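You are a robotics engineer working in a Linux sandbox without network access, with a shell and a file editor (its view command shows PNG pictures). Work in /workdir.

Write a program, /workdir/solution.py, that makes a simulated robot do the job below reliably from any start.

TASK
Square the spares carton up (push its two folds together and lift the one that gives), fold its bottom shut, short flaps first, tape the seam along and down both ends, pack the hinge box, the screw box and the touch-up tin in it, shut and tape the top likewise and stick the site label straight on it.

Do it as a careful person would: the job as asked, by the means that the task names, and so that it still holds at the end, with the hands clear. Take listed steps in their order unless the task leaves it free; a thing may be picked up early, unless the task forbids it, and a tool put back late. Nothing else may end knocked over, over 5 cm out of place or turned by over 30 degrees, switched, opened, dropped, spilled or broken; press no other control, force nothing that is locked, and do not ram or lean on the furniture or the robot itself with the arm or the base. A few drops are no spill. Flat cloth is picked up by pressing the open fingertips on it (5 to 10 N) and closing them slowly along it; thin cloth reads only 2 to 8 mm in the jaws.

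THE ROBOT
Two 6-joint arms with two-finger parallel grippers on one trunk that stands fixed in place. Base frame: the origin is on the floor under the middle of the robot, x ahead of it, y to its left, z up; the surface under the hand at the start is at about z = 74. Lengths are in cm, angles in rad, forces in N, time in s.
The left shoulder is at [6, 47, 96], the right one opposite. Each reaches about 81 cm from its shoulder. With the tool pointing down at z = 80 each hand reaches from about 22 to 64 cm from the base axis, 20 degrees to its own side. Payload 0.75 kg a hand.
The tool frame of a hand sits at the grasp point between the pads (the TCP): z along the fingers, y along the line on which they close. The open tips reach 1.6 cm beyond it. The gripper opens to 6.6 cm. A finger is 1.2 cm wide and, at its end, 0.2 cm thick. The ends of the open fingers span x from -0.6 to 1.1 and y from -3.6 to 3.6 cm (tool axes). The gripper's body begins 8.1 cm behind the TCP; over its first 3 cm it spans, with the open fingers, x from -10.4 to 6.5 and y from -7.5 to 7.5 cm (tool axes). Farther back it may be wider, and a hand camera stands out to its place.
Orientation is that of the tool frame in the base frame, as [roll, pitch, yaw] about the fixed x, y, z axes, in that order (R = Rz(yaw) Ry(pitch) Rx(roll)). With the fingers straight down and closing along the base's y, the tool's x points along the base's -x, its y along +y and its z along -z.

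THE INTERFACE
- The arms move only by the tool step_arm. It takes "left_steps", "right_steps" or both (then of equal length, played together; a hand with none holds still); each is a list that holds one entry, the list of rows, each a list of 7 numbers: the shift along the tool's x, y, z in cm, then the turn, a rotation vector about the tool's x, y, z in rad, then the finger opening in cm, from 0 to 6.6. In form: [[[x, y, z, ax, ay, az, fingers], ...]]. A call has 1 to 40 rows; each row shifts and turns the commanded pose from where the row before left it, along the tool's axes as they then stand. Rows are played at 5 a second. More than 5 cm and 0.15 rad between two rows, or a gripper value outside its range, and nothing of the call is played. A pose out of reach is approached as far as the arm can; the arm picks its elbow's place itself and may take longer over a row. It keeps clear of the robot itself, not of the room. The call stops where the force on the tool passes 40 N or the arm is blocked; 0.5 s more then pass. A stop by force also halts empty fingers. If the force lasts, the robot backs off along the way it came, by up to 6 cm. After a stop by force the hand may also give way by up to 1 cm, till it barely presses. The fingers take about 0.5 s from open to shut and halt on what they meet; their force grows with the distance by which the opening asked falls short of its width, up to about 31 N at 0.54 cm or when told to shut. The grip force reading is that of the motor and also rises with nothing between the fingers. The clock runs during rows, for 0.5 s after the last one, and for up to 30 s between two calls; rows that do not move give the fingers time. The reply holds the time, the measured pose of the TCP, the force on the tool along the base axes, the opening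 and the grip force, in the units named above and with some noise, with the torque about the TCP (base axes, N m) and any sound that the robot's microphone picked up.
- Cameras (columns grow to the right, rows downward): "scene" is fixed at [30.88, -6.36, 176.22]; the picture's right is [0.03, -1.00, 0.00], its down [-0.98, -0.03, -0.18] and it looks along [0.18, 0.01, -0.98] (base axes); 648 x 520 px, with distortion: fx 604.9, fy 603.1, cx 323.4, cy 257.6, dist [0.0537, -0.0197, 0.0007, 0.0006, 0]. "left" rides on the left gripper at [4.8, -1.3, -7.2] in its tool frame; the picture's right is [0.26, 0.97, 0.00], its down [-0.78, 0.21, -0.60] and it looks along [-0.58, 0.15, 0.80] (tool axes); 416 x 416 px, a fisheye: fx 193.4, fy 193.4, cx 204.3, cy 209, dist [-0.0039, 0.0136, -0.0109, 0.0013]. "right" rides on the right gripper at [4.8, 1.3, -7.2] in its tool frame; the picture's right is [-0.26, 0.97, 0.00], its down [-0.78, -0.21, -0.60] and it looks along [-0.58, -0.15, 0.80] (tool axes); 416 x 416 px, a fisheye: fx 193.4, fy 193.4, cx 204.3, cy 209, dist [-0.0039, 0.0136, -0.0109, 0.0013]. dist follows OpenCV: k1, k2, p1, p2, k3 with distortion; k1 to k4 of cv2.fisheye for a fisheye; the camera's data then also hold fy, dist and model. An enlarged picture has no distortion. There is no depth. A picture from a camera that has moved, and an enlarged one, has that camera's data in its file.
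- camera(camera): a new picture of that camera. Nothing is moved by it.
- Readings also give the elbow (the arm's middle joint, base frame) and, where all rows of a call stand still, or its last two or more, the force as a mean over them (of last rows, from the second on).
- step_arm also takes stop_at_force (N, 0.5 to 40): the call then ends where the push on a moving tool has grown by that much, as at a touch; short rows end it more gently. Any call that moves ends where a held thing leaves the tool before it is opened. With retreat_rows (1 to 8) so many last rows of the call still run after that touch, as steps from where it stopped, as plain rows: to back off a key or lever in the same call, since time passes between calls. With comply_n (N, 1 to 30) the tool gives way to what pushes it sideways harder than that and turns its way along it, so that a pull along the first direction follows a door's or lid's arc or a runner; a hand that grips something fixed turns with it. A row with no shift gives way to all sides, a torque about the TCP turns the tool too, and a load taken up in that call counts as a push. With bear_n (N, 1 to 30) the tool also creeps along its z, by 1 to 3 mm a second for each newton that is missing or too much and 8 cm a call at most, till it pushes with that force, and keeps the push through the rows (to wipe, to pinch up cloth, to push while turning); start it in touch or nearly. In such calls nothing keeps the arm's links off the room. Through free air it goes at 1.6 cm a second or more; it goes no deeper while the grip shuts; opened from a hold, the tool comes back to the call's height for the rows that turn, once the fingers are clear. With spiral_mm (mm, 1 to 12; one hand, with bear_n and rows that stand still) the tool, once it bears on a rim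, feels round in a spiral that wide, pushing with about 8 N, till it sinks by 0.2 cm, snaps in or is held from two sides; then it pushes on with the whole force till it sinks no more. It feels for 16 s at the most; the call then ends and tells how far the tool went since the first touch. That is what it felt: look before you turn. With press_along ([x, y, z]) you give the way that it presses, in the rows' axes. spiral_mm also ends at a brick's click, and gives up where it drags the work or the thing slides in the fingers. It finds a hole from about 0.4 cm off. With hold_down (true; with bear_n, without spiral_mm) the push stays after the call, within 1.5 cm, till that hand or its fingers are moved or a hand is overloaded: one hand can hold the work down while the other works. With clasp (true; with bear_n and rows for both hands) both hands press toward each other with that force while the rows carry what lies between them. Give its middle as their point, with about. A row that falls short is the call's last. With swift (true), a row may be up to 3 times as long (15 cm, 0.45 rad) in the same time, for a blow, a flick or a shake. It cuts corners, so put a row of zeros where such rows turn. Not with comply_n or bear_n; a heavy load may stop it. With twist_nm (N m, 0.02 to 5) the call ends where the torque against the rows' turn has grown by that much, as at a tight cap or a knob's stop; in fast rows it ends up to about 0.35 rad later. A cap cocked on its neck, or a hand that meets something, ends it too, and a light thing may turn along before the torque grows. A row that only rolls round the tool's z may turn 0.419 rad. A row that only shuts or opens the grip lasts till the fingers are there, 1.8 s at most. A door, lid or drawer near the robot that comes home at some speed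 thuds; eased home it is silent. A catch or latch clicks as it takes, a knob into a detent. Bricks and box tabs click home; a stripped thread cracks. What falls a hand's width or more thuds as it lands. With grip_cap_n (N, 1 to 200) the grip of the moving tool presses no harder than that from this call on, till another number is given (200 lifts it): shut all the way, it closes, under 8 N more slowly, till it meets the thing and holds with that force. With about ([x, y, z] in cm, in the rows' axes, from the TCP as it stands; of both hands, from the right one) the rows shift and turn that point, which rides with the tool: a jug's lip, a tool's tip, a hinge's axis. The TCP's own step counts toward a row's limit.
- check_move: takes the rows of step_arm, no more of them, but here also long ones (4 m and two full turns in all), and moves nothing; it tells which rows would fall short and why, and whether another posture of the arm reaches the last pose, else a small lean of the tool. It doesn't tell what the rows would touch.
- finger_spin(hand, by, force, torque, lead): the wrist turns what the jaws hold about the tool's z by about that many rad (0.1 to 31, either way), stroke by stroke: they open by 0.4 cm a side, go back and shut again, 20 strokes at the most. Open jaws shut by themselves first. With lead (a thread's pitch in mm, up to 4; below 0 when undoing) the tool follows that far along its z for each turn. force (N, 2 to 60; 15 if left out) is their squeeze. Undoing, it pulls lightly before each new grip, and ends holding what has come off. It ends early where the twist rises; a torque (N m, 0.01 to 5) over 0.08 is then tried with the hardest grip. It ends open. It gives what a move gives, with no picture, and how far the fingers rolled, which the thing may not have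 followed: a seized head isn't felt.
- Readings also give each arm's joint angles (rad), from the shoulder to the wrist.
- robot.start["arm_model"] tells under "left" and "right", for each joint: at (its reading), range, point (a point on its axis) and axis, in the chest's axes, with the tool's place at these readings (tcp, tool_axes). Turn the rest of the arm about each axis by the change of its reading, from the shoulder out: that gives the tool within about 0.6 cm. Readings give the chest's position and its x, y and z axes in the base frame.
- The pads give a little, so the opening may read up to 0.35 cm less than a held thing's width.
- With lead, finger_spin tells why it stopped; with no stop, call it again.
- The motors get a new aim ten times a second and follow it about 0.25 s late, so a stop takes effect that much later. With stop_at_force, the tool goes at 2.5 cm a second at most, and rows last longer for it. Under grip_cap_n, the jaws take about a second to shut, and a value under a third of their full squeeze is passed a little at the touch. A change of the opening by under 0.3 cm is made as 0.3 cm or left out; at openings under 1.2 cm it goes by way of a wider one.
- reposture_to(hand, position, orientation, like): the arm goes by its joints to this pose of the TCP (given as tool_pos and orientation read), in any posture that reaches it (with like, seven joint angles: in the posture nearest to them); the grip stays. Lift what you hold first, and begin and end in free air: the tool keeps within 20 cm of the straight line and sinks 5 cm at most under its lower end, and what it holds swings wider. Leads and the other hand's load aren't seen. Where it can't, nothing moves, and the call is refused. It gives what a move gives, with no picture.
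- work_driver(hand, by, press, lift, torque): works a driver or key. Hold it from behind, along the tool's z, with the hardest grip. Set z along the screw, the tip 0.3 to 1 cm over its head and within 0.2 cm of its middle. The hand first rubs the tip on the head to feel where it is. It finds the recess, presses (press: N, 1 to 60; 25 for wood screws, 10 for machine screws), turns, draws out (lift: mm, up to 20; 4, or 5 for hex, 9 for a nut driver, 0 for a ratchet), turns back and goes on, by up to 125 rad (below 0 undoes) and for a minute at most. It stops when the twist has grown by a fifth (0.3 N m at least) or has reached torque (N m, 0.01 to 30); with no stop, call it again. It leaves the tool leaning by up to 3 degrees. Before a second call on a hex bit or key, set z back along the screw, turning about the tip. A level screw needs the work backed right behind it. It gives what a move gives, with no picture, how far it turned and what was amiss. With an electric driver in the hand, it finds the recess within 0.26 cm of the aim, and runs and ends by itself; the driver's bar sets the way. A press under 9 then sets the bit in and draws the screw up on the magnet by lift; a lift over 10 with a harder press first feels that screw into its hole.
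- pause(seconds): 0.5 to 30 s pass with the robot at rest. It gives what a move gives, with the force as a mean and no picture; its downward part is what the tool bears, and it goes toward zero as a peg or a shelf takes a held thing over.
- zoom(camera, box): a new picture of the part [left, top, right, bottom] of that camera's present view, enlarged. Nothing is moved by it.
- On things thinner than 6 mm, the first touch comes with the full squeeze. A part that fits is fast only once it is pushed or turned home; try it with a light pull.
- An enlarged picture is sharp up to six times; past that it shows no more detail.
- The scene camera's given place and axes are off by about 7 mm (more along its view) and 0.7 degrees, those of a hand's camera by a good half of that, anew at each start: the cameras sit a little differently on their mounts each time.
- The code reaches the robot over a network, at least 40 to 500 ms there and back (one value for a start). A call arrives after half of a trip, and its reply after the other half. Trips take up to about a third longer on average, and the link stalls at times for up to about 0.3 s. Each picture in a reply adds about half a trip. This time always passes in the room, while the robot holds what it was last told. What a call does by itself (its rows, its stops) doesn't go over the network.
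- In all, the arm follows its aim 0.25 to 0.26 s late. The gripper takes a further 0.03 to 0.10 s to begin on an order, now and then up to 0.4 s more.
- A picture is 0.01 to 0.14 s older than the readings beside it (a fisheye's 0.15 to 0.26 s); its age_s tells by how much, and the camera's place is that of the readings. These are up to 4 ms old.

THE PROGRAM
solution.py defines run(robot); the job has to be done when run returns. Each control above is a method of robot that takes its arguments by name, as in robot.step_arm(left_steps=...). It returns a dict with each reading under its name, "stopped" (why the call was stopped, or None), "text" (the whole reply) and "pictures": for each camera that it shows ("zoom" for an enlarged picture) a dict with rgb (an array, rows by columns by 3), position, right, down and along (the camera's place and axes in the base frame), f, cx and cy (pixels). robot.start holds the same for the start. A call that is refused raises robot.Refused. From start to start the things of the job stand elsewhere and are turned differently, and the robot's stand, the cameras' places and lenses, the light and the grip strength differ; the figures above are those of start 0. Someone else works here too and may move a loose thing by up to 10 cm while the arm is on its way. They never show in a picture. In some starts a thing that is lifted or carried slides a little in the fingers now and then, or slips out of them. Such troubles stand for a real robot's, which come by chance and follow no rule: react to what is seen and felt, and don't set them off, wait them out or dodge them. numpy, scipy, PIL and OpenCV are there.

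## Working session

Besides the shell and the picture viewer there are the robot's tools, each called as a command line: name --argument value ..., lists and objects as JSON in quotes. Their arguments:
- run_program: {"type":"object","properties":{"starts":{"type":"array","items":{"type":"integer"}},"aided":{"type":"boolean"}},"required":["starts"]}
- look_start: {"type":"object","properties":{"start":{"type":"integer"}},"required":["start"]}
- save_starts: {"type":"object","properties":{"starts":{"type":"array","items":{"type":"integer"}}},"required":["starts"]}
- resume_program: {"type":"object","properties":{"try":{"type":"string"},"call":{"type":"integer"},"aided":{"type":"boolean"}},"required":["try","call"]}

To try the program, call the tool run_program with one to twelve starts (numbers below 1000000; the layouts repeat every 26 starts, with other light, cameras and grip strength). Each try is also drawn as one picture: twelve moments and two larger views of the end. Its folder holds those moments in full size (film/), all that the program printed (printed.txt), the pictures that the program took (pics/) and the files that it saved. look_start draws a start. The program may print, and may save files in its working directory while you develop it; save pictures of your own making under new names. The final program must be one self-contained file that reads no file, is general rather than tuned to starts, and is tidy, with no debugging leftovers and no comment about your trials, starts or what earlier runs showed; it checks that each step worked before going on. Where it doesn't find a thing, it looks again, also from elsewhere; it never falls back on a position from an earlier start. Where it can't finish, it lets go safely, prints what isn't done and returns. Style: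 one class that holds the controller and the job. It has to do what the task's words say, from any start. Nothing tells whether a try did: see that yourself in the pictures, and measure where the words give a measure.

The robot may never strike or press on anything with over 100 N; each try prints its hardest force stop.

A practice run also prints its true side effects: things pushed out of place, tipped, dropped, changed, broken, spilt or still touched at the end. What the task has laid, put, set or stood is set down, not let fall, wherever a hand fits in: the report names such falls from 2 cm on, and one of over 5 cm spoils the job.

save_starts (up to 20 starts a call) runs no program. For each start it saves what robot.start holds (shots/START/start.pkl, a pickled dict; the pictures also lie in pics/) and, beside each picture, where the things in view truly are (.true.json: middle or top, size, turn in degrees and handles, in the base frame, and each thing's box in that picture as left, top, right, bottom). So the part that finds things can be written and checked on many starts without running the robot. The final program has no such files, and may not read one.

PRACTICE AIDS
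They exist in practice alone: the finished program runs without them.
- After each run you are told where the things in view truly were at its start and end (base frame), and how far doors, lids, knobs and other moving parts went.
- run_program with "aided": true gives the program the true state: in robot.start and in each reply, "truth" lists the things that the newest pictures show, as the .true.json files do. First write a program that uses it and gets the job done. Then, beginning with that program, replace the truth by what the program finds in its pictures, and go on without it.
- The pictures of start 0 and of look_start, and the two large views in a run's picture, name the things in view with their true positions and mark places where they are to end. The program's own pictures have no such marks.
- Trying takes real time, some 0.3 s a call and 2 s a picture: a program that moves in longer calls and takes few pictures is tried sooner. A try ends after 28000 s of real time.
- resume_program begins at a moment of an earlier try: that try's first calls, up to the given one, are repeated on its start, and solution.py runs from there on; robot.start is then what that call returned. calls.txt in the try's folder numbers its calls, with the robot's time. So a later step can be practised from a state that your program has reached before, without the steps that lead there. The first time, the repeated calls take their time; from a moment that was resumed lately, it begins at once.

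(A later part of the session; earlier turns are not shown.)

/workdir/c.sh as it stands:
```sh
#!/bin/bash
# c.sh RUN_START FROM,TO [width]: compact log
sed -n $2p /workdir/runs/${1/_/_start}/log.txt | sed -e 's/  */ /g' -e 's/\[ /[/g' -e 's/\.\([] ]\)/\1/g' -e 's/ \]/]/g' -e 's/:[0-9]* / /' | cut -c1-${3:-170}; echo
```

```bash
cd /workdir; grep -n -A1 "^== 2 " runs/097_start75/log.txt | tail -1 | cut -c1-400; ./c.sh 097_75 75,127 150 | grep -v "^\[.*\] bring_flat . p\[.* 1[01][0-9]\.[0-9]*\] " | head -60
```

```text
39-(np.float64(25.25), np.float64(30.5)) {('shut', 'inverted'): array([ 42.8 , -10.07, 141.71]), ('shut', 'upright'): array([ 43.33,  -8.92, 144.2 ]), 'square': array([ 43.67, -19.62,   2.15,   5.9 ]), ('crease', 'inverted'): array([ 38.89,  -6.54,  92.49,  35.07, -10.56,   6.28]), 'flip': array([ 36.95, -11.04, 175.17]), ('crease', 'upright'): array([38.85, -1.14, 89.73])}
[87] put L p[47 26 78] e[-0.1 -0.1 -0.2] F[1 -0 1] w5.0
[88] put L p[47 26 76.3] e[-0.1 -0.1 -0.1] F[0 -0 2] w5.0
[89] put L p[47 26 76.2] e[-0.1 -0.1 -0.2] F[1 0 2] w6.19
[90] put L p[47 26 84.2] e[-0 -0.1 0] F[-1 0 -4] w6.19
 find tin share [1] [47.2 25.9 -0.5] true [47.7 25.2 13]
 T bbf=0 fbf=0 btf=0 bw=178 | inside [48.6, -24.8, 82.8] y-126.0 tNone
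== 3 call 91 t 214
#### 3 square_up t=214 cpu=23 mem=218
 find flat share [0.99] [52.3 -26.7 -35.5] true [52.2 -27.4 -36]
[94] bring_flat R p[46.7 -34.8 81.9] e[-0.1 -0.5 0.1] F[1 0 2] w0.0
 find flat share [0.97] [52.3 -26.7 -35.6] true [52.2 -27.4 -36]
[97] bring_flat R p[47 -34.3 76.9] e[0.2 -0 0.1] F[-2 -1 20] w0.0
[98] bring_flat R p[41.1 -28.4 76.9] e[0.3 -0.6 0.1] F[7 0 2] w0.0
[99] bring_flat R p[41 -27.5 81.9] e[0.2 0.2 0.1] F[-0 -1 -3] w0.0
 find flat share [0.04 0.92] [47.6 -21.5 -42.8] true [52.2 -27.4 -36]
[104] bring_flat R p[41.3 -28.3 81.7] e[0.2 0.1 -0.2] F[1 0 2] w0.0
 find flat share [1] [47.6 -21.5 -42.8] true [52.2 -27.4 -36]
[107] bring_flat R p[41.1 -28.6 76.9] e[-0 -0.2 0.1] F[3 2 14] w0.0
[108] bring_flat R p[40 -27.7 76.9] e[0 -0.9 0.1] F[6 0 1] w0.0
[109] bring_flat R p[40 -27.1 82.2] e[0.1 -0.3 0.3] F[0 -0 -4] w0.0
[110] bring_flat R p[30.8 -41.9 111] e[-0.2 -0.4 -0.1] F[1 -1 -4] w0.0
 find flat share [0.08 0.92] [46.6 -20.6 -44] true [52.2 -27.4 -36]
[113] bring_flat R p[40.1 -27.1 81.9] e[0.1 0.3 0.1] F[1 0 3] w0.0
 find flat share [1] [46.5 -20.6 -44] true [52.2 -27.4 -36]
[116] bring_flat R p[40.1 -27.4 76.9] e[0.1 0 0.1] F[0 -1 16] w0.0
[117] bring_flat R p[40.1 -27.4 76.9] e[0.6 -0.8 0.1] F[4 -2 15] w0.0
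[118] bring_flat R p[39.8 -26.7 81.9] e[0.2 -0.1 0] F[-0 -1 -4] w0.0
 find flat share [0.07 0.91] [46.5 -20.6 -44] true [52.2 -27.4 -36]
[122] bring_flat R p[40.1 -27.2 82] e[0.2 0.2 0.2] F[1 1 3] w0.0
 find flat share [1] [46.5 -20.6 -44] true [52.2 -27.4 -36]
[125] bring_flat R p[39.8 -27.4 76.9] e[-0.2 -0.1 0.1] F[-6 -4 23] w0.0
[126] bring_flat R p[39.8 -27.4 76.9] e[0.2 -0.8 0.1] F[-0 -4 20] w0.0
[127] bring_flat R p[39.6 -26.5 82.1] e[0.1 0.2 0.3] F[-0 1 -4] w0.0
 find flat share [0.06 0.93] [46.4 -20.6 -44.1] true [52.2 -27.4 -36]
[131] bring_flat R p[40 -27 82] e[0.1 0.3 0.1] F[1 -0 2] w0.0
 find flat share [0.97] [46.4 -20.6 -44.1] true [52.2 -27.4 -36]
[134] bring_flat R p[39.8 -27.3 76.9] e[-0.1 0.1 0.1] F[-0 -1 17] w0.0
[135] bring_flat R p[39.8 -27.3 76.9] e[0.3 -0.7 0.1] F[-1 -4 21] w0.0
[136] bring_flat R p[39.8 -26.6 82.1] e[0.3 -0 0.2] F[-2 1 -3] w0.0
 find flat share [0.05 0.91] [46.4 -20.5 -44.1] true [52.2 -27.4 -36]
[140] bring_flat R p[39.9 -27.4 81.6] e[0 -0.1 -0.2] F[1 1 2] w0.0
 find flat share [1] [46.4 -20.5 -44.1] true [52.2 -27.4 -36]
[143] bring_flat R p[39.9 -27.3 76.9] e[-0 0.1 0.1] F[0 -1 17] w0.0
[144] bring_flat R p[39.9 -27.3 76.9] e[0.4 -0.6 0.1] F[2 -4 16] w0.0
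[145] bring_flat R p[39.7 -26.4 82.5] e[0.3 0.2 0.7] F[1 1 -4] w0.0
TROUBLE the flat carton does not follow the hands [('square_up', 1838), ('lever', 1815), ('bring_flat', 1807)]
 T bbf=0 btf=0 bw=178 | inside [43.1, -18.0, 82.8] y-135.0 tNone
```

```bash
cd /workdir; grep -n -A1 "^== 2 " runs/097_start38/log.txt | tail -1 | grep -o "'square': [^)]*"; ./c.sh 097_38 92,167 170 | grep -E "find|L.*R" | head -24;  grep -n -A1 "^== 2 " runs/097_start71/log.txt | tail -1 | grep -o "'square': [^)]*"; ./c.sh 097_71 78,132 170 | grep -E "find|L.*R|TROU" | cut -c1-150
```

```text
'square': array([ 44.22, -14.7 ,   4.22,  -0.11]
 find flat share [1] [46.5 -15.9 -9.9] true [46.9 -15.6 -9]
 find flat share [1] [46.5 -16 -9.9] true [46.9 -15.6 -9]
[112] bring_flat L p[47.7 -1.4 77.1] e[0.1 -0.2 0.4] F[0 0 2] w4.89 R p[39.8 -46.1 76.6] e[0.1 -0.1 0] F[1 0 1] w4.98
[113] bring_flat L p[47.4 -1 75.6] e[-0.2 0.2 -0.1] F[-9 10 19] w4.96 R p[39.5 -46.1 75.6] e[-0.3 -0.1 -0] F[-4 0 19] w4.94
[114] bring_flat L p[47.2 -0.9 76.5] e[-0.4 0.3 -0.1] F[10 -8 -3] w5.08 R p[39.5 -46.1 76.8] e[-0.3 -0.1 0.2] F[1 0 -4] w4.98
[115] bring_flat L p[47.7 -1.5 75.7] e[0.4 0.8 -0.1] F[-19 17 9] w5.07 R p[40.1 -44.9 75.8] e[0.2 -0.1 0] F[-5 -2 2] w4.98
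[116] bring_flat L p[47.7 -1.8 75.7] e[0.3 0.5 -0.1] F[-1 6 4] w5.1 R p[40.1 -44.5 75.8] e[0.2 0.4 0] F[-5 -2 2] w4.98
[117] bring_flat L p[41.3 -1.8 76.4] e[-0.5 -0.5 0.6] F[6 -5 -3] w5.1 R p[44.8 -43.7 75.7] e[-0.1 0.6 -0.1] F[-5 -1 2] w4.98
[118] bring_flat L p[41.3 -1.7 76.3] e[-0.5 -0.4 0.6] F[3 -5 -3] w5.07 R p[44.9 -44.3 75.8] e[0 0 -0] F[-4 -1 1] w4.98
[119] bring_flat L p[41.9 0.6 82.6] e[0.3 0.5 0] F[0 -0 -3] w5.08 R p[45.1 -46 82.8] e[0.1 -0.2 0.2] F[-2 -0 -3] w4.98
 find flat share [0.99] [45.3 -13.5 -0] true [45.7 -13.2 1]
 find flat share [1] [45.3 -13.6 -0.1] true [45.7 -13.2 1]
[129] bring_flat L p[43.6 0.9 76.6] e[-0.1 0.2 -0.2] F[-1 1 2] w5.08 R p[43.8 -44.4 76.7] e[0 -0.1 0.1] F[1 1 2] w4.98
[130] bring_flat L p[43.8 1.1 75.7] e[0 0.3 0] F[-5 6 20] w4.98 R p[43.4 -44.5 75.6] e[-0.3 -0.1 -0] F[-4 -0 18] w4.9
[131] bring_flat L p[43.8 1 76.8] e[0 0.3 0.1] F[2 -1 -4] w5.08 R p[43.4 -44.4 76.7] e[-0.4 -0.1 0.1] F[-0 1 -3] w4.98
[132] bring_flat L p[44.3 -0.2 76] e[0.5 0.2 0.1] F[-8 8 4] w5.1 R p[43.7 -43.4 75.7] e[-0.1 -0.2 -0.1] F[-6 -0 2] w4.98
[133] bring_flat L p[44.2 -0.5 76.1] e[0.5 -0.1 0.2] F[-4 8 4] w5.07 R p[43.7 -43.3 75.7] e[-0.1 -0.2 -0.1] F[-3 -6 4] w4.98
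[134] bring_flat L p[41.6 -2.6 76.7] e[-0.2 -0.9 0.8] F[7 -8 -4] w5.08 R p[44.8 -43.5 75.8] e[-0.1 0.8 -0] F[-6 0 1] w4.98
[135] bring_flat L p[42.1 -2.1 76.7] e[0.4 -0.3 0.8] F[5 -6 -2] w5.08 R p[45 -44.4 75.8] e[0.1 -0.1 -0] F[-2 0 1] w4.98
[136] bring_flat L p[42.3 -0.2 83.3] e[0.6 0.1 0.6] F[1 -1 -4] w5.08 R p[45.2 -46 82.8] e[0.2 -0.2 0.2] F[0 -0 -4] w4.98
 find flat share [0.98] [45.3 -13.3 1.2] true [45.7 -13 2]
 find flat share [1] [45.3 -13.3 1.2] true [45.7 -13 2]
[146] bring_flat L p[43.5 1 76.6] e[0 0.1 -0.1] F[0 0 2] w5.08 R p[44.6 -44.2 76.6] e[0.1 -0 0] F[2 0 3] w4.98
[147] bring_flat L p[43.4 1.1 75.7] e[-0.1 0.2 0] F[-3 5 18] w5.01 R p[44.1 -44.2 75.6] e[-0.3 -0.1 -0] F[-3 -1 17] w4.96
'square': array([ 42.78, -15.64,  -3.12,   8.28]
 find tin share [1] [38.5 33.6 0] true [38.1 33.6 103]
 find flat share [0.87] [37.8 -18.4 -15.9] true [37.4 -18.5 -16]
 find flat share [0.81] [37.8 -18.4 -15.9] true [37.4 -18.5 -16]
[97] bring_flat L p[40.1 -4.2 76.8] e[-0.1 0.1 0.1] F[2 -0 2] w5.02 R p[27.9 -47.7 76.8] e[-0.1 -0.1 0.2] F[2 -0 2] w5.0
[98] bring_flat L p[40.2 -4 75.8] e[0 0 0] F[4 -4 4] w4.91 R p[27.7 -47.6 75.8] e[0 0 0] F[-1 -1 10] w5.05
TROUBLE a move ended early stopped in row 6 (right hand): the force on the tool passed its limit at 40 N (the readings are from after the stop); the c
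[100] let_go L p[40.2 -4 75.8] e[0 -0 0] F[-6 10 4] w5.0 R p[27.7 -47.5 75.8] e[-0 0 0] F[-0 -0 16] w5.02
[101] let_go L p[40.1 -4 75.8] e[-0.1 -0 0] F[-6 8 5] w5.94 R p[27.7 -47.5 75.8] e[-0 0 0] F[0 0 3] w5.97
 find flat share [0.86] [37.8 -18.4 -15.9] true [37.4 -18.5 -16]
 find flat share [0.92] [37.8 -18.4 -15.9] true [37.4 -18.5 -16]
[115] bring_flat L p[40.2 -3.9 76.3] e[-0 0.3 -0.4] F[-2 3 2] w5.0 R p[28.2 -47.5 76.8] e[0.2 0.1 0.2] F[2 0 2] w5.0
[116] bring_flat L p[40.3 -4 75.8] e[0.1 0.2 0.1] F[-10 15 21] w4.78 R p[27.8 -47.6 75.7] e[-0.1 -0 0.1] F[-3 -2 33] w5.08
[117] bring_flat L p[40.2 -4.2 77.2] e[-0 0.1 0.4] F[5 -7 -4] w5.0 R p[27.8 -47.7 76.7] e[-0.2 -0.1 -0] F[2 0 -5] w5.0
[118] bring_flat L p[40.1 -5.3 76.2] e[0.2 0.1 0.2] F[-6 9 2] w5.0 R p[28.5 -46.5 75.9] e[0.3 -0 -0.1] F[-3 -1 1] w5.0
[119] bring_flat L p[39.7 -5.7 76.2] e[-0.2 -0.3 0.2] F[-4 10 2] w5.0 R p[28.7 -46.4 75.8] e[0.4 0.1 -0.1] F[-5 -4 6] w5.02
[120] bring_flat L p[40.9 -4.2 76.9] e[0 0 0] F[-5 6 0] w5.0 R p[34.8 -45.5 75.8] e[0 0 0] F[-6 2 13] w4.75
TROUBLE a move ended early stopped in row 9 (right hand): the force on the tool passed its limit at 43 N (the readings are from after the stop); the c
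[122] let_go L p[40.9 -4.3 77] e[-0 -0 0.1] F[2 -2 -4] w5.0 R p[35 -45.5 75.9] e[0.2 -0 0] F[-3 -1 2] w5.02
[123] let_go L p[41 -4.3 77.1] e[0 -0 0.2] F[2 -4 -4] w5.99 R p[34.9 -45.5 75.9] e[0.1 0 0] F[-9 -0 10] w5.86
 find flat share [0.92] [37.6 -15.8 -9.4] true [37.2 -15.8 -9]
 find flat share [0.94] [37.6 -15.7 -9.4] true [37.2 -15.8 -9]
[137] bring_flat L p[38.6 -1.3 76.7] e[0.1 0.1 -0] F[-1 0 2] w5.02 R p[31.1 -46 77] e[-0 -0.1 0.3] F[1 1 3] w5.02
[138] bring_flat L p[38.5 -1.1 75.8] e[0.1 0.3 0.1] F[-3 5 17] w4.94 R p[31 -46 75.7] e[-0.1 -0.1 0.1] F[-7 -1 34] w4.91
[139] bring_flat L p[38.5 -1.1 76.9] e[0 0.3 0.1] F[0 -1 -4] w5.02 R p[31.1 -45.9 76.8] e[-0 -0.1 0.1] F[3 1 -4] w5.02
[140] bring_flat L p[38.4 -2.6 76.2] e[0.2 0 0.2] F[-6 6 2] w5.02 R p[31.8 -44.9 75.9] e[0.5 -0.2 -0] F[-4 -1 2] w5.02
[141] bring_flat L p[37.9 -3.2 76.4] e[-0.4 -0.6 0.4] F[-5 7 2] w5.02 R p[31.9 -44.6 75.9] e[0.6 0.1 -0.1] F[-4 -2 1] w5.02
[142] bring_flat L p[40.9 -3.6 76.6] e[-1.1 -1.1 0.6] F[-6 7 4] w5.05 R p[40 -44.7 75.9] e[0.3 0.4 -0.1] F[-4 -1 1] w5.02
[143] bring_flat L p[42.5 -2.3 76.2] e[0.5 0.2 0.2] F[-4 6 1] w5.02 R p[40 -45.3 75.9] e[0.4 -0.2 -0.1] F[-2 0 2] w5.02
[144] bring_flat L p[42.7 -0.9 83.6] e[0.6 0.1 0.8] F[0 -1 -3] w5.02 R p[40 -46.8 82.7] e[0.4 -0.2 -0] F[0 0 -4] w5.02
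```

```bash
cd /workdir; grep -E "^r bring_flat (115|116|117|137|138|139) " runs/097_start71/fric.txt; grep -E "^r bring_flat (129|130|131) " runs/097_start38/fric.txt;  grep -E "^l bring_flat (129|13[0-6]) " runs/097_start38/fric.txt; cat runs/09[567]*/fric.txt | wc -l
```

```text
r bring_flat 115 0.0 0.0 8 -0.061 0.171 2.599 0.137 0.376 -1.525 -1.0 1.0 1.0 1.0 -1.0 -1.0 2.0 -12.6 -12.2 10.0 11.5 -10.5
r bring_flat 116 12.0 0.0 3 -0.058 0.215 2.609 0.131 0.325 -1.511 -1.0 1.0 0.88 1.0 -1.0 -1.0 4.7 -23.6 -5.1 -17.1 5.5 26.4
r bring_flat 117 0.0 0.0 5 -0.06 0.168 2.61 0.107 0.371 -1.49 -0.98 -1.0 0.95 -1.0 1.0 1.0 2.6 16.0 -1.0 -7.8 -8.7 10.7
r bring_flat 137 0.0 0.0 8 0.014 0.218 2.49 0.097 0.443 -1.527 -1.0 1.0 1.0 1.0 -1.0 -1.0 0.6 -22.4 -4.8 -9.5 16.3 2.1
r bring_flat 138 12.0 0.0 3 0.014 0.267 2.489 0.109 0.399 -1.527 -1.0 1.0 0.9 1.0 -1.0 -1.0 0.1 -23.0 -9.4 -9.8 12.0 16.6
r bring_flat 139 0.0 0.0 5 0.013 0.224 2.489 0.103 0.438 -1.523 -0.99 -1.0 0.95 -1.0 1.0 1.0 -0.4 16.0 -5.2 7.9 -2.7 -7.1
r bring_flat 129 0.0 0.0 8 0.044 0.468 1.998 0.103 0.632 -1.649 -0.97 1.0 1.0 1.0 -1.0 -1.0 -0.7 -11.0 -4.5 -0.8 0.9 -4.0
r bring_flat 130 12.0 0.0 3 0.045 0.495 2.001 0.102 0.615 -1.639 -0.96 1.0 0.97 1.0 -1.0 -1.0 -0.4 -24.0 -8.9 -4.1 10.6 9.2
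r bring_flat 131 0.0 0.0 5 0.048 0.467 2.0 0.089 0.645 -1.625 -0.97 -1.0 0.95 0.06 1.0 0.19 3.6 20.9 -1.2 -10.3 5.5 13.2
l bring_flat 129 0.0 0.0 8 0.811 0.942 1.099 0.286 0.868 2.243 1.0 1.0 1.0 1.0 -1.0 -1.0 -4.8 -12.5 8.6 3.5 -4.5 -8.0
l bring_flat 130 12.0 0.0 3 0.809 0.964 1.082 0.277 0.875 2.257 1.0 1.0 0.48 1.0 -1.0 -1.0 -6.6 -32.0 -17.9 -3.4 14.3 12.9
l bring_flat 131 0.0 0.0 5 0.81 0.944 1.081 0.27 0.892 2.267 0.98 -1.0 1.0 -0.53 1.0 1.0 -5.5 30.6 -9.6 -4.9 9.4 3.2
l bring_flat 132 0.0 0.0 4 0.821 0.999 1.0 0.257 0.902 2.293 1.0 1.0 -1.0 -1.0 1.0 1.0 -9.4 -4.3 -2.6 -5.9 2.3 4.7
l bring_flat 134 4.0 0.0 7 0.89 0.964 1.049 0.233 0.836 2.425 1.0 -1.0 1.0 -1.0 -1.0 1.0 -8.1 30.0 -19.3 -6.0 10.2 6.1
l bring_flat 136 0.0 0.0 18 0.853 0.804 1.126 0.219 0.929 2.427 -1.0 -1.0 -1.0 -1.0 1.0 1.0 -4.6 27.2 -2.6 -0.6 -1.7 -2.5
6202
```

```bash
cd /workdir; cat tl.sh; ./c.sh 097_38 330,398 175 | grep -v -E "let_go|take_gun|lay_gun|seam |confirm" | sed -e 's/ e\[[^]]*\]//' | cut -c1-140
```

```text
#!/bin/bash
# tl.sh RUN_DIR FROM,TO : compact tape log
sed -n $2p /workdir/runs/$1/log.txt | sed -e 's/  */ /g' -e 's/\[ /[/g' -e 's/ *NOTE [0-9]* .*heard:/   heard/' -e 's/ e\[[^]]*\]//' -e 's/:[0-9]* R p\[[^]]*\]//' -e 's/\.\([] ]\)/\1/g' -e 's/ roller//' | awk '/^ *heard/{h=$0; next} {print $0 h; h=""}' | grep -v "^ T" | cut -c1-150
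[359] tape R p[49.2 -13.2 111.9] F[6 1 3] w2.18 roller [-5.4 0.3 1.2] aim [-4.7 0 1.3] s82
 NOTE 360 heard rip
[360] tape R p[47.1 -11.6 111.9] F[6 3 2] w2.18 roller [-3.4 0.3 1.2] aim [-2.6 0 1.3] s80
[361] tape L p[37.8 -7.1 94.8] F[-1 -0 4] w4.59
[362] tape L p[47.4 1.1 97.6] F[-10 6 -1] w0.0
[363] tape L p[45.8 -2.2 94.7] F[2 -1 8] w0.0
[364] tape L p[45.7 -2.3 94.3] F[6 -4 28] w0.0
[365] tape R p[44.9 -9.8 111.7] F[6 3 2] w2.18 roller [-1.1 0.4 1] aim [-0.6 -0 1.3] s79
[366] coax R p[44.7 -9.6 111.7] F[1 2 9] w2.18 roller [-0.5 0.2 1] aim [-0.6 -0 1.3] s79
[367] coax R p[44.7 -9.6 111.7] F[1 1 8] w2.18 roller [-0.4 0.2 1] aim [-0.6 -0 1.3] s80
[368] coax R p[44.3 -10.6 111.7] F[3 2 8] w2.18 roller [-0.5 1.2 1] aim [-0.6 1.1 1.3] s80
[369] coax R p[45.5 -8.8 111.6] F[1 -0 9] w2.18 roller [-0.6 -0.8 0.9] aim [-0.6 -1.1 1.3] s80
[370] coax R p[45 -9.8 111.6] F[1 1 10] w2.18 roller [-0.7 0.2 0.9] aim [-0.6 -0 1.3] s80
[371] coax R p[44.1 -10.9 111.7] F[2 3 10] w2.18 roller [-0.5 1.7 1] aim [-0.6 1.5 1.3] s81
 NOTE 372 heard rip
[372] coax R p[45.7 -8.4 111.6] F[0 2 10] w2.18 roller [-0.6 -1.3 0.9] aim [-0.6 -1.5 1.3] s80
[373] tape R p[43.7 -7 111.6] F[6 4 2] w2.18 roller [0.9 -1 1] aim [1.4 -1.5 1.3] s76
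 NOTE 374 heard rip
[374] coax R p[43.5 -6.9 111.7] F[5 4 3] w2.18 roller [1.1 -1.1 1] aim [1.8 -1.5 1.3] s76
 NOTE 375 heard rip
[375] tape R p[41.8 -5.5 111.7] F[5 3 3] w2.18 roller [2.8 -1 1] aim [3.4 -1.5 1.3] s75
 NOTE 376 heard rip
[376] tape R p[39.6 -3.8 111.6] F[4 1 3] w2.18 roller [5 -1.1 1] aim [5.4 -1.5 1.3] s73
 NOTE 377 heard rip
[377] tape R p[37.8 -2.2 111.5] F[-1 -5 4] w2.18 roller [6.6 -1.3 1] aim [7.4 -1.5 1.3] s70
 NOTE 378 heard rip
[378] tape R p[35.6 -0.5 111.4] F[-1 -4 3] w2.18 roller [8.8 -1.2 1] aim [9.4 -1.5 1.3] s68
 NOTE 379 heard rip
[379] tape R p[33.6 1.1 111.2] F[-2 -5 3] w2.18 roller [10.7 -1.3 1] aim [11.4 -1.5 1.3] s66
[380] tape R p[20.2 11.4 97.9] F[0 -6 -1] w2.18 roller [14.6 -1.4 -0.9] aim [14.6 -1.5 -0.6] s9
 NOTE 381 heard rip
[381] tape R p[22 10.4 98.6] F[-3 9 -5] w2.18 roller [12.4 -1.6 0.6] aim [13.6 -1.5 -0.6] s6
 NOTE 382 heard rip
[382] tape R p[24.3 9.7 97] F[1 -0 4] w2.2 roller [9.9 -1.7 0.5] aim [13.6 -1.5 -2.2] s1
[383] tape R p[24.3 9.7 94.9] F[-0 -0 5] w2.31 roller [9.8 -1.7 -1] aim [13.6 -1.5 -4.3] s-1
 NOTE 384 heard rip
[384] tape R p[25.9 7.1 113] F[-0 3 -8] w2.2 roller [18.9 -1.2 3.2] aim [19 -1.5 4] s61
TROUBLE the tape did not snap [('tape', 1973)]
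 T bbf=90 fbf=90 lbf=90 rbf=90 ltf=-1 bw=92 lw=88 rw=88 | spares [40.3, -14.6, 87.6] y-37.0 t91 | inside [45.7, -7.7, 91.9] y-37.0 tNone
 NOTE 388 heard snap
 slip [0.57 0.57 0.57 0.56 0.57 0.43] roller [0.23 0 -1.76] swing 4.5
 gun in hand (age 0) centre [-0 0.2 -1] handle [-0.1 0.5 -1.1] pivot -0.7
[400] inspect R p[44.7 -16.7 109.4] F[-5 -4 -3] w6.58
 find inverted share [0.91] [45.4 -8.1 141.7 88.7 90 90 90 90] true [45.7 -7.7 143 87.9 90 90 90.1 90.3]
[404] tape L p[45.8 -2.2 94.3] F[4 -3 30] w0.0
 find gun share [0.86] [60.6 -61.2 1.3] true [61.3 -60.7 2]
 slip [0.54 0.55 0.55 0.55 0.22 0.19] roller [0 0 -0.27] swing 1.1
 gun in hand (age 0) centre [1.4 0.2 -0.8] handle [1.3 0.3 -0.9] pivot -0.6
 tight tape l12reach=-0.6 l13reach=-0.0 l28reach=-0.9 r0strength=-0.4 r1strength=-0.5 r2strength=-0.3 r3strength=-0.3 r4strength=-0.3 r5stre
TROUBLE the work is out of reach [('tape', 1973)]
```

```bash
cd /workdir; cat tp.py | head -30; python3 tp.py 097_38,097_52,097_57,097_68,097_71,097_73,097_89; grep -E "find (inverted|upright)|tight tape|^####.*shut" runs/097_start38/log.txt | sed -n '/6 shut/,$p' | head -12 | sed 's/  */ /g' | cut -c1-150;  grep -A1 "^== 2 " runs/097_start38/log.txt | tail -1 | cut -c1-150
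```

```text
import sys,re,glob
# tp.py RUN_START [attempt numbers] : one line per tape attempt
for key in sys.argv[1].split(','):
    L=open(f'/workdir/runs/{key.replace("_","_start")}/log.txt').read().split('\n'); out=[]; heard=''; cur=None; n=int(sys.argv[2]) if len(sys.argv)>2 else 99; info=''
    for i,l in enumerate(L):
        if 'heard:' in l: heard=''.join({'rip':'*','snap':'S'}.get(w,'?') for w in re.findall(r'\w+',l.split('heard:')[1]))
        m=re.match(r'\[(\d+)\] (tape|coax).* F\[(.*?)\] w([\d.]+) roller \[(.*?)\] aim \[(.*?)\]',l)
        if 'slip [' in l: info=l.split('roller')[1]
        if m:
            F,p,a=([float(x) for x in m[k].split()] for k in (3,5,6))
            if abs(a[0]+14.4)<.1 and a[2]<-3 and m[2]=='tape': cur=[f'{key} line {i+1} call {m[1]} {re.sub(" +"," ",info)}:']; out.append(cur); heard=''; continue
            if cur is not None and abs(a[1])<8: cur.append(f"{'c' if m[2]=='coax' else '| '}{p[0]:g},{p[1]:g},{p[2]:g}{'w'+m[4][2:] if float(m[4])>2.22 else ''}{heard}")
        if l.startswith('['): heard=''
    for c in out: print(' '.join(c[:n+1]))
097_38 line 315 call 351  [ 0.03 0. -1.39] swing 4.7: | -13.7,-0,-4.5* | -13.6,0,-2.4* | -13.6,-0,-0.9* | -11.1,0,2.1 | -11.2,-0,1.2* | -9.4,0.3,1.2* | -7.3,0.2,1.2* | -5.4,0.3,1.2* | -3.4,0.3,1.2* | -1.1,0.4,1 c-0.5,0.2,1 c-0.4,0.2,1 c-0.5,1.2,1 c-0.6,-0.8,0.9 c-0.7,0.2,0.9 c-0.5,1.7,1 c-0.6,-1.3,0.9* | 0.9,-1,1 c1.1,-1.1,1* | 2.8,-1,1* | 5,-1.1,1* | 6.6,-1.3,1* | 8.8,-1.2,1* | 10.7,-1.3,1* | 14.6,-1.4,-0.9 | 12.4,-1.6,0.6* | 9.9,-1.7,0.5* | 9.8,-1.7,-1w31 | 18.9,-1.2,3.2*
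097_52 line 274 call 301  [ 0.33 0. -1.46] swing 5.1: | -13.6,-0.1,-4.6* | -13.5,0.1,-2.5* | -13.5,0,-0.8* | -11,-0.1,2.1 | -11.2,0.1,1.2* | -9.3,0.2,1.1* | -7.2,0.2,1.1* | -5.1,0.2,1.1* | -3.1,0.3,1.1* | -0.9,0.3,1.1* | 0.9,0.4,1.1 c1.2,0.3,1.1 c1.2,0.4,1 c1.2,1.4,1 c1.1,-0.7,1* | 2.8,-0.8,1* | 4.8,-0.6,1* | 6.9,-0.7,1* | 9.2,-0.7,0.9* | 10.6,-0.9,0.9* | 14.4,-1.2,-0.7 | 10.6,-1.1,0.9* | 9.9,-1.1,0.5* | 9.9,-1.2,-1.2w33 | 18.9,-1,3.4w23* | -15.5,0.2,-6
097_52 line 356 call 365  [ 0.22 0. -0.67] swing 0.4: | -13.4,-0.3,-4.3* | -13.2,-0.2,-2.1* | -13.2,-0.1,-0.5* | -11.3,-0,2.5 | -11.5,0.1,1* | -9.3,0.2,1* | -7.4,0.3,1* | -5.1,0.3,1* | -3.1,0.3,1* | -1.1,0.3,1* | 0.7,0.4,1* | 2.8,0.4,1* | 4.7,0.4,1* | 6.8,0.4,1* | 8.9,0.5,1* | 10.6,0.5,1 c10.4,0.2,0.9** | 14.3,-0,-0.9* | 13.4,-0.3,-0.3* | 13.3,-0.2,-1.7 c13.2,-0.2,-1.9 c13,-0.1,-2** | 13,-0,-4.1* | 18.9,0.1,3.5S
097_57 line 218 call 236  [ 0.31 0. -0.06] swing 1.3: | -13.6,0.1,-4.8* | -13.4,0.2,-2.6* | -13.5,0.1,-0.9* | -11.2,0.2,1.9 | -11.3,0.2,1.2* | -9.7,0.6,1.2* | -7.6,0.4,1.2* | -5.5,0.6,1.2* | -3.3,0.6,1.2* | -1.3,0.5,1.2* | 0.6,0.4,1.1* | 2.6,0.5,1.1* | 4.4,0.6,1.1* | 6.3,0.6,1.1* | 8.5,0.1,1.1* | 10.6,0.3,1.1* | 14.4,0.2,-0.9 | 13.1,0.1,-0.7* | 13,0.2,-2.3* | 13,0.1,-4.2* | 18.9,0.3,3.2S | -15.6,0.4,-6.1
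097_57 line 509 call 504  [ 0.22 0. -0.51] swing 1.5: | -13.3,-0.3,-3.7* | -13.1,-0,-2.3* | -13,-0,-0.8w24* | -11.3,0,2.1 | -11.4,-0.1,1.4* | -10,0.2,1.4* | -7.9,0.2,1.4* | -5.9,0.2,1.4* | -3.7,0.3,1.4* | -1.7,0.3,1.4* | 0.3,0.2,1.4* | 2.3,0.2,1.3* | 4.1,-0.2,1.3* | 6.1,-0.2,1.2* | 8,-0.2,1.2* | 9.8,-0.1,1.1 c10.1,-0.3,1.1*** | 13.9,-0.1,-1.2 | 13.2,-0.2,-0.7* | 12.8,-0.2,-2.4w27* | 12.6,-0.4,-3.8w27* | 18.4,-0.2,3.2w24S
097_68 line 224 call 242  [-0.04 0. -1.48] swing 4.8: | -13.7,-0.1,-4.5* | -13.6,0.1,-2.5* | -13.5,0,-0.8* | -11,0.1,2.1 | -11.2,0.1,1.3* | -9.5,0.4,1.3* | -7.4,0.3,1.2* | -5.3,0.4,1.2* | -3.2,0.4,1.2* | -1.3,0.4,1.2* | 0.7,0.4,1.2* | 3,0.4,1.2* | 4.7,0.1,1.2* | 6.6,0.2,1.2* | 8.8,0.2,1.2* | 10.8,0.1,1.2* | 14.6,0,-0.8 | 13.4,0,-0.6* | 13.3,-0,-1.9* | 13.3,0,-4* | 19,0.2,3.5S
097_71 line 278 call 302  [-0.07 0. -1.91] swing 6.6: | -13.2,-0,-4.6w24* | -12.8,-0.1,-2.2w32* | -12.5,0.2,-0.5w35 c-12.6,0.4,-0.2w35 c-12.5,0.3,0.1w38* | -11.1,1,2.2 | -11.4,0.7,1.7* | -9.8,0.9,1.7 c-9.4,1,1.7*** | -7.6,0.9,1.6* | -5.5,0.9,1.6* | -3.6,1,1.5 c-3.2,1,1.5*** | -1.5,0.9,1.5* | 0.4,0.9,1.5* | 2.6,1,1.4* | 4.4,1.2,1.4 c4.5,1,1.3w24** | 6.4,0.7,1.2w27* | 8.4,0.7,1.1w27* | 10.7,0.9,1.1w27* | 14.5,0.9,-0.9* | 12.7,0.9,-0.7w38* | 12.5,0.4,-2.1w38* | 12.5,0.1,-4.1w38 | 19,0.5,3.4w38S
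097_73 line 228 call 249  [ 0.32 0. -0.13] swing -0.0: | -13.7,-0.1,-4.7* | -13.5,-0.1,-2.4w23* | -13.4,-0.1,-0.6w23* | -11.5,-0,2.2 | -11.7,-0.1,1.3* | -9.9,0.1,1.3 c-9.6,0.2,1.2*** | -7.8,0.1,1.2* | -5.7,0.2,1.2* | -3.7,0.1,1.2* | -1.7,0,1.2* | 0.5,0.1,1.2* | 2.1,-0.1,1.2 c2.4,-0.1,1.2*** | 4,-0.1,1.2 c4.3,-0.2,1.2** | 6,-0.3,1.2 c6.2,-0.2,1.2** | 8,-0.3,1.2* | 10,-0.3,1.2* | 14,-0.2,-1.1* | 13.2,-0.3,-0.6* | 13.1,-0.2,-2.3w23* | 13.1,-0.2,-4.3w23* | 18.8,0.1,3.1w23S | 1,2.3,38.7 | -15.5,0.4,-5.7 | -16.2,0.1,-5
097_73 line 495 call 498  [0.15 0. 0.16] swing 0.2: | -13.6,-0.2,-3.8* | -13.2,-0.1,-2.1w25* | -13.1,-0.1,-0.4w25* | -11.2,-0.1,2.2 | -11.5,-0.3,1.4 c-11,-0.1,1.4* | -9.6,0.1,1.4* | -7.6,-0,1.4* | -5.4,-0,1.4* | -3.5,-0.1,1.4* | -1.4,0,1.3* | 0.5,0.1,1.4* | 2.6,0,1.4* | 3.9,-0.1,1.3* | 6.3,-0.2,1.3* | 8.3,-0.2,1.2* | 10.2,-0.3,1.2* | 14.1,-0.2,-1.1 | 13.4,-0.5,-0.5w23* | 13.2,-0.5,-1w23 | 1.2,2.5,38.9 | -15.6,0.2,-6.1 | -16.1,0.1,-4.7
097_73 line 587 call 568  [ 0.09 0. -0.07] swing 0.4: | -13.4,-0.1,-3.8* | -13,-0.2,-1.9w23* | -13,-0.1,-0.3w23* | -11.2,-0.3,2.3 | -11.4,-0.3,1.4* | -9.6,-0,1.4* | -7.3,-0.1,1.4* | -5.2,-0,1.4* | -3.3,-0.1,1.4* | -1.4,-0.1,1.4* | 0.7,-0.1,1.4* | 2.6,-0.2,1.4* | 4.2,-0.2,1.3* | 6.4,-0.4,1.2* | 8.2,-0.4,1.2* | 10.3,-0.4,1.2* | 14.1,-0.4,-1 | 13.5,-0.5,-0.5w23* | 13.3,-0.6,-0.9w25
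097_89 line 267 call 313  [ 0.14 0. -0.88] swing 2.6: | -13.6,0,-4.6* | -13.5,0.1,-2.7* | -13.5,0.2,-1* | -11.3,0.2,1.8 | -11.5,-0.1,1.7* | -10.1,0.2,1.7 c-9.8,0.2,1.6** | -8,0.3,1.6* | -5.8,0.3,1.6* | -3.7,0.3,1.6* | -1.8,0.3,1.6 | 0.2,0.1,1.6* | 2,0.2,1.6* | 3.7,0.1,1.5* | 5.7,-0.2,1.5* | 7.7,-0.1,1.5* | 9.9,-0.1,1.4* | 14.3,-0.1,-1.1 | 13.4,-0,-1.1* | 13.4,-0.1,-2.4* | 13.4,-0,-4.6* | 19.1,0.2,2.7S
#### 6 shut t=652 cpu=36 mem=218
 find inverted share [0.83] [40.5 -1.9 87. 88.5 68.6 73.3 -2.9 2.1] true [40.8 -1.3 88. 87.6 71.5 73.1 -1.4 -1.4]
 find inverted share [0.9] [ 42.1 -10.5 143.9 87.4 74.1 71.5 1.7 -1.9] true [ 42.3 -9.8 144. 87.6 71.3 72.9 -0.1 -0.2]
 find inverted share [0.91] [ 42.1 -10.5 143.8 87.5 70. 72.5 2. -0.8] true [ 42.3 -9.8 144. 87.6 71.3 72.9 -0.1 -0.2]
 find inverted share [0.89] [ 42.4 -10.2 144.3 87.7 82.8 87. 1.1 32.2] true [ 42.6 -9.7 145. 87.7 82.2 88.5 -0.1 32.5]
 find inverted share [0.89] [ 43.7 -9.7 142. 88.5 90. 90. 90. 90. ] true [ 43.9 -9.3 142. 87.8 90. 90. 90.3 90.3]
 find inverted share [0.91] [ 45.4 -8.1 141.7 88.7 90. 90. 90. 90. ] true [ 45.7 -7.7 143. 87.9 90. 90. 90.1 90.3]
 tight tape:1973 l12reach=-0.6 l13reach=-0.0 l28reach=-0.9 r0strength=-0.4 r1strength=-0.5 r2strength=-0.3 r3strength=-0.3 r4strength=-0.3 r5strength=
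 find inverted share [0.93] [ 45.5 -8. 141.4 89.1 90. 90. 90. 90. ] true [ 45.7 -7.7 143. 87.8 90. 90. 90. 90.3]
 tight tape:1973 l12reach=-0.9 l13reach=-0.3 l28reach=-1.2 r0strength=-0.7 r1strength=-0.7 r2strength=-0.4 r3strength=-0.5 r4strength=-0.5 r5strength=
 find inverted share [0.92] [ 45.5 -8. 141.4 89.2 90. 90. 90. 90. ] true [ 45.7 -7.7 143. 87.8 90. 90. 89.9 90.3]
 tight tape:1973 l12reach=-0.9 l13reach=-0.3 l13j2=0.6 l28reach=-1.2 r0strength=-0.5 r1strength=-0.5 r2strength=-0.3 r3strength=-0.3 r4strength=-0.3 r
(np.float64(35.0), np.float64(39.5)) {('shut', 'inverted'): array([ 42.1 , -10.44, 143.53]), ('shut', 'upright'): array([ 43.77, -11.96, 145.1 ]), 'sq
```

```bash
cd /workdir; for s in 38 52 57 68 71 73 89; do echo "== $s"; ./c.sh 097_$s 1,999 200 | sed -n '/#### 6/,/#### 7/p' | grep -E "(tape|fold_longs) L" | awk '/fold_longs/{l=$0;next}{if(l)print l;l="";print}' | head -6 | sed -e 's/ R p.*//' -e 's/ w[0-9.]*$//' -e 's/^\[[0-9]*\] [a-z_]* L//' | tr '\n' '|'; echo; done
```

```text
== 38
 p[37.1 -7.4 94.7] e[-0.6 -0.4 0] F[-2 3 30]| p[37.1 -7.3 94.7] e[-0.6 -0.4 0] F[-4 3 31]| p[37.8 -7.1 94.8] e[0 -0.1 0.1] F[-1 -0 4]| p[47.4 1.1 97.6] e[-0 -0.1 0.1] F[-10 6 -1]| p[45.8 -2.2 94.7] e[0.2 0 0.2] F[2 -1 8]| p[45.7 -2.3 94.3] e[0.2 -0 -0.1] F[6 -4 28]|
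== 52
 p[36.7 -5.9 94.5] e[-0.4 -0.3 -0.1] F[1 -6 29]| p[36.7 -5.9 94.5] e[-0.4 -0.3 -0.1] F[1 -6 30]| p[36.7 -5.9 94.6] e[-0.4 -0.2 -0.1] F[-2 2 5]| p[44.6 3.4 97.3] e[0.2 0.3 -0.2] F[-0 -0 3]| p[42.8 -1 94.8] e[-0.2 -0.3 0.3] F[-3 3 1]| p[43 -1.1 94.4] e[-0 -0.4 -0.1] F[-0 -0 23]|
== 57
 p[30.6 -5.5 94.6] e[-0.1 -0.1 -0.1] F[1 -2 27]| p[30.6 -5.5 94.6] e[-0.1 -0.1 -0.1] F[1 0 27]| p[30.6 -5.5 94.6] e[-0.2 -0.1 -0.1] F[-2 3 6]| p[38.7 3 97.6] e[0.4 0.1 0] F[0 -1 3]| p[36.8 -1.1 94.6] e[-0.2 -0.2 0.1] F[-5 4 0]| p[36.8 -1.2 94.5] e[-0.1 -0.4 0.1] F[0 0 24]|
== 68
 p[35.5 -3.1 94.7] e[-0.2 -0.1 0] F[0 -2 27]| p[35.5 -3.1 94.7] e[-0.2 -0.1 0] F[0 -3 29]| p[35.6 -3.1 94.7] e[-0.2 -0.1 0.1] F[-2 2 4]| p[43.5 3.7 97.4] e[-0 -0.2 -0.1] F[2 -1 2]| p[41.7 0.3 94.7] e[-0.1 -0 0.2] F[-5 5 3]| p[41.9 0.2 94.6] e[0.1 -0.2 0.2] F[3 -1 26]|
== 71
 p[34.9 -5 94.6] e[-0.3 -0.2 -0.1] F[1 -4 27]| p[34.9 -5 94.6] e[-0.3 -0.2 -0.1] F[0 -3 29]| p[35 -5 94.6] e[-0.2 -0.2 -0] F[-2 2 4]| p[43.4 3.1 97.5] e[0 -0.1 0] F[1 -0 3]| p[41.9 -0.4 94.6] e[0.1 -0 0.1] F[-6 4 1]| p[42.2 -0.6 94.6] e[0.3 -0.2 0.1] F[3 -3 25]|
== 73
 p[29.1 -4.3 94.6] e[-0.6 -0.2 -0] F[-3 -1 30]| p[29.1 -4.3 94.6] e[-0.6 -0.2 -0] F[-2 -2 30]| p[29.2 -4.3 94.7] e[-0.5 -0.2 0] F[-1 -1 2]| p[38.5 3.9 97.3] e[0.3 0.2 -0.3] F[0 0 1]| p[36.3 0 94.8] e[-0.2 -0.2 0.3] F[-6 4 0]| p[36.5 -0.1 94.6] e[-0 -0.3 0.1] F[0 -1 22]|
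== 89
 p[30.7 -0.4 94.7] e[-0.4 -0.2 -0] F[-1 1 29]| p[30.7 -0.4 94.7] e[-0.4 -0.2 -0] F[-2 2 29]| p[30.8 -0.4 94.7] e[-0.3 -0.2 0.1] F[-1 2 2]| p[39.1 7.9 97.5] e[0.1 -0 -0] F[0 0 2]| p[37.4 4 94.6] e[-0.1 -0.2 0.1] F[-4 4 1]| p[37.6 3.9 94.6] e[0.1 -0.3 0.1] F[-0 -1 24]|
```

```bash
cd /workdir; ./c.sh 097_57 425,510 250 | grep -E "tight|find upright|slip"; grep -A1 "^== 2 " runs/097_start57/log.txt | tail -1 | cut -c1-150; ./c.sh 097_73 480,552 330 | grep -E "tight|find upright|slip|NOTE.*(reach|limit)|TROUBLE|let_go|lay_gun";  grep -A1 "^== 2 " runs/097_start73/log.txt | tail -1 | cut -c1-150; grep -E "^r tape 51[4-8] " runs/097_start73/fric.txt
```

```text
 find upright share [0.64 0.63] [37.1 2.5 149.9 91.3 90 90 90 90] true [37.6 2.5 150 88.1 90 90 90.3 90.3]
 slip [0.78 0.78 0.77 0.78 0.78 0.32] roller [0.23 0 -0.49] swing 2.0
 tight tape r0leaflet#21=-1.8 r1leaflet#21=-1.7 r2leaflet#21=-1.4 r3leaflet#21=-0.4 r24plate#14=-0.2 r26plate#24=-1.0
 slip [0.81 0.81 0.81 0.81 0.81 0.19] roller [0.21 0 -0.41] swing 2.0
 find upright share [0.64 0.64] [37.1 2.5 150 91.6 90 90 90 90] true [37.6 2.5 150 88.1 90 90 90.3 90.3]
 slip [0.18 0.26 0.25 0.26 0.58 0.76] roller [-2.2 0 -11.57] swing 36.4
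 tight tape r0strength=-0.1 r1strength=-0.9 r1leaflet#21=0.0 r2strength=-1.0 r3strength=-1.0 r4strength=-1.0 r5strength=-0.8 r22strength=-3.7 r23strength=-3.1 r24strength=-3.1 r25strength=-3.1 r25j2=0.6 r25plate#14=-0.9 r26strength=-3.3 r26j2=0.2 r26
 slip [0 0.08 0.11 0.18 0.56 0.68] roller [-2.26 0 -11.53] swing 36.8
 find upright share [0.64 0.64] [37.1 2.5 150 91.5 90 90 90 90] true [37.6 2.5 150 88.1 90 90 90.3 90.3]
 slip [0.77 0.73 0.73 0.73 0.73 0.21] roller [0.16 0 -0.86] swing 2.2
 tight tape r1leaflet#21=0.0 r24plate#14=-0.2 r26plate#24=-1.0
 slip [0.78 0.82 0.82 0.8 0.8 0.27] roller [0.22 0 -0.51] swing 1.5
 tight tape r26plate#24=-1.0
(np.float64(25.25), np.float64(39.5)) {('shut', 'inverted'): array([ 36.07,  -8.31, 154.21]), ('shut', 'upright'): array([ 37.71,   2.85, 148.54]), 's
 slip [0.35 0.37 0.32 0.33 0.37 0.13] roller [0.16 0 0.21] swing 0.1
 tight tape r0leaflet#21=-1.0 r1leaflet#21=-1.4 r2leaflet#21=-1.5 r26plate#24=-0.9
 slip [0.83 0.85 0.83 0.83 0.83 0.32] roller [0.15 0 0.16] swing 0.2
 tight tape r0leaflet#21=-0.8 r1leaflet#21=-1.2 r2leaflet#21=-1.2 r24plate#14=-0.3 r26plate#24=-0.9
 NOTE 522 right hand out of reach, approached as far as the arm can row 1 (row 1: the arm would meet the robot's body; short by 0.4 cm and 0.017 rad)
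TROUBLE a move ended early out of reach [('tape', 1973)]
 NOTE 524 right hand out of reach, approached as far as the arm can row 1 (row 1: the arm would meet the robot's body; short by 2.2 cm and 0.07 rad)
[524] let_go R p[15.2 3.7 91.1] e[0 0 0] F[-6 3 -1] w2.23
TROUBLE a move ended early out of reach [('let_go', 2053), ('relax', 1166)]
[526] let_go R p[15.2 3.7 91.1] e[0 0 0] F[-5 3 -0] w2.23
[527] let_go R p[15.2 3.7 91.1] e[0 0 -0] F[-6 3 -1] w2.23
[528] let_go R p[15.1 0.9 94.1] e[1.9 -0.5 -0] F[-0 7 -8] w2.31 roller [11.2 2.7 2.7] aim [13.2 2.5 2] s12
 slip [0.2 0.24 0.26 0.31 0.33 0.29] roller [-1.38 0 -4.74] swing 16.0
[531] lay_gun_down R p[41.3 -39.9 132.5] e[-0.9 -1.1 1.6] F[4 2 -1] w2.18 roller [-10.9 0.6 45.9] aim [-9.9 -0.4 44.9] s137
TROUBLE reposture_to was refused it found no way there; nothing moved [('let_go', 2069), ('lay_gun_down', 1964), ('travel', 1259), ('reposture', 1177), ('call', 2156), ('call', 1045)]
(np.float64(25.5), np.float64(39.75)) {('shut', 'inverted'): array([ 34.89,  -7.23, 145.95]), ('shut', 'upright'): array([ 37.35, -15.19, 141.63]), 's
r tape 514 8.0 3.5 5 0.755 -0.05 2.46 -0.135 -0.82 -0.178 1.0 -1.0 1.0 1.0 1.0 -1.0 -11.6 -1.2 -12.8 -4.0 1.0 -14.0
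r tape 515 8.0 3.5 5 0.863 -0.051 2.468 0.006 -0.824 -0.309 1.0 -1.0 1.0 1.0 1.0 -1.0 -9.7 1.1 -11.2 -6.3 -6.8 -19.4
r tape 516 8.0 3.5 5 0.964 -0.039 2.468 0.147 -0.849 -0.463 1.0 0.61 -0.08 1.0 -0.9 -1.0 -14.4 -9.5 0.3 -8.2 -15.8 -47.5
r tape 517 8.0 3.5 5 1.07 -0.023 2.452 0.282 -0.859 -0.57 1.0 1.0 -1.0 1.0 -1.0 -1.0 -13.0 -10.0 6.5 -11.4 -12.0 -34.3
r tape 518 8.0 3.5 5 1.173 0.002 2.429 0.414 -0.882 -0.693 1.0 1.0 -1.0 1.0 -1.0 -1.0 -9.7 -6.0 5.3 -8.7 -13.5 -42.8
```

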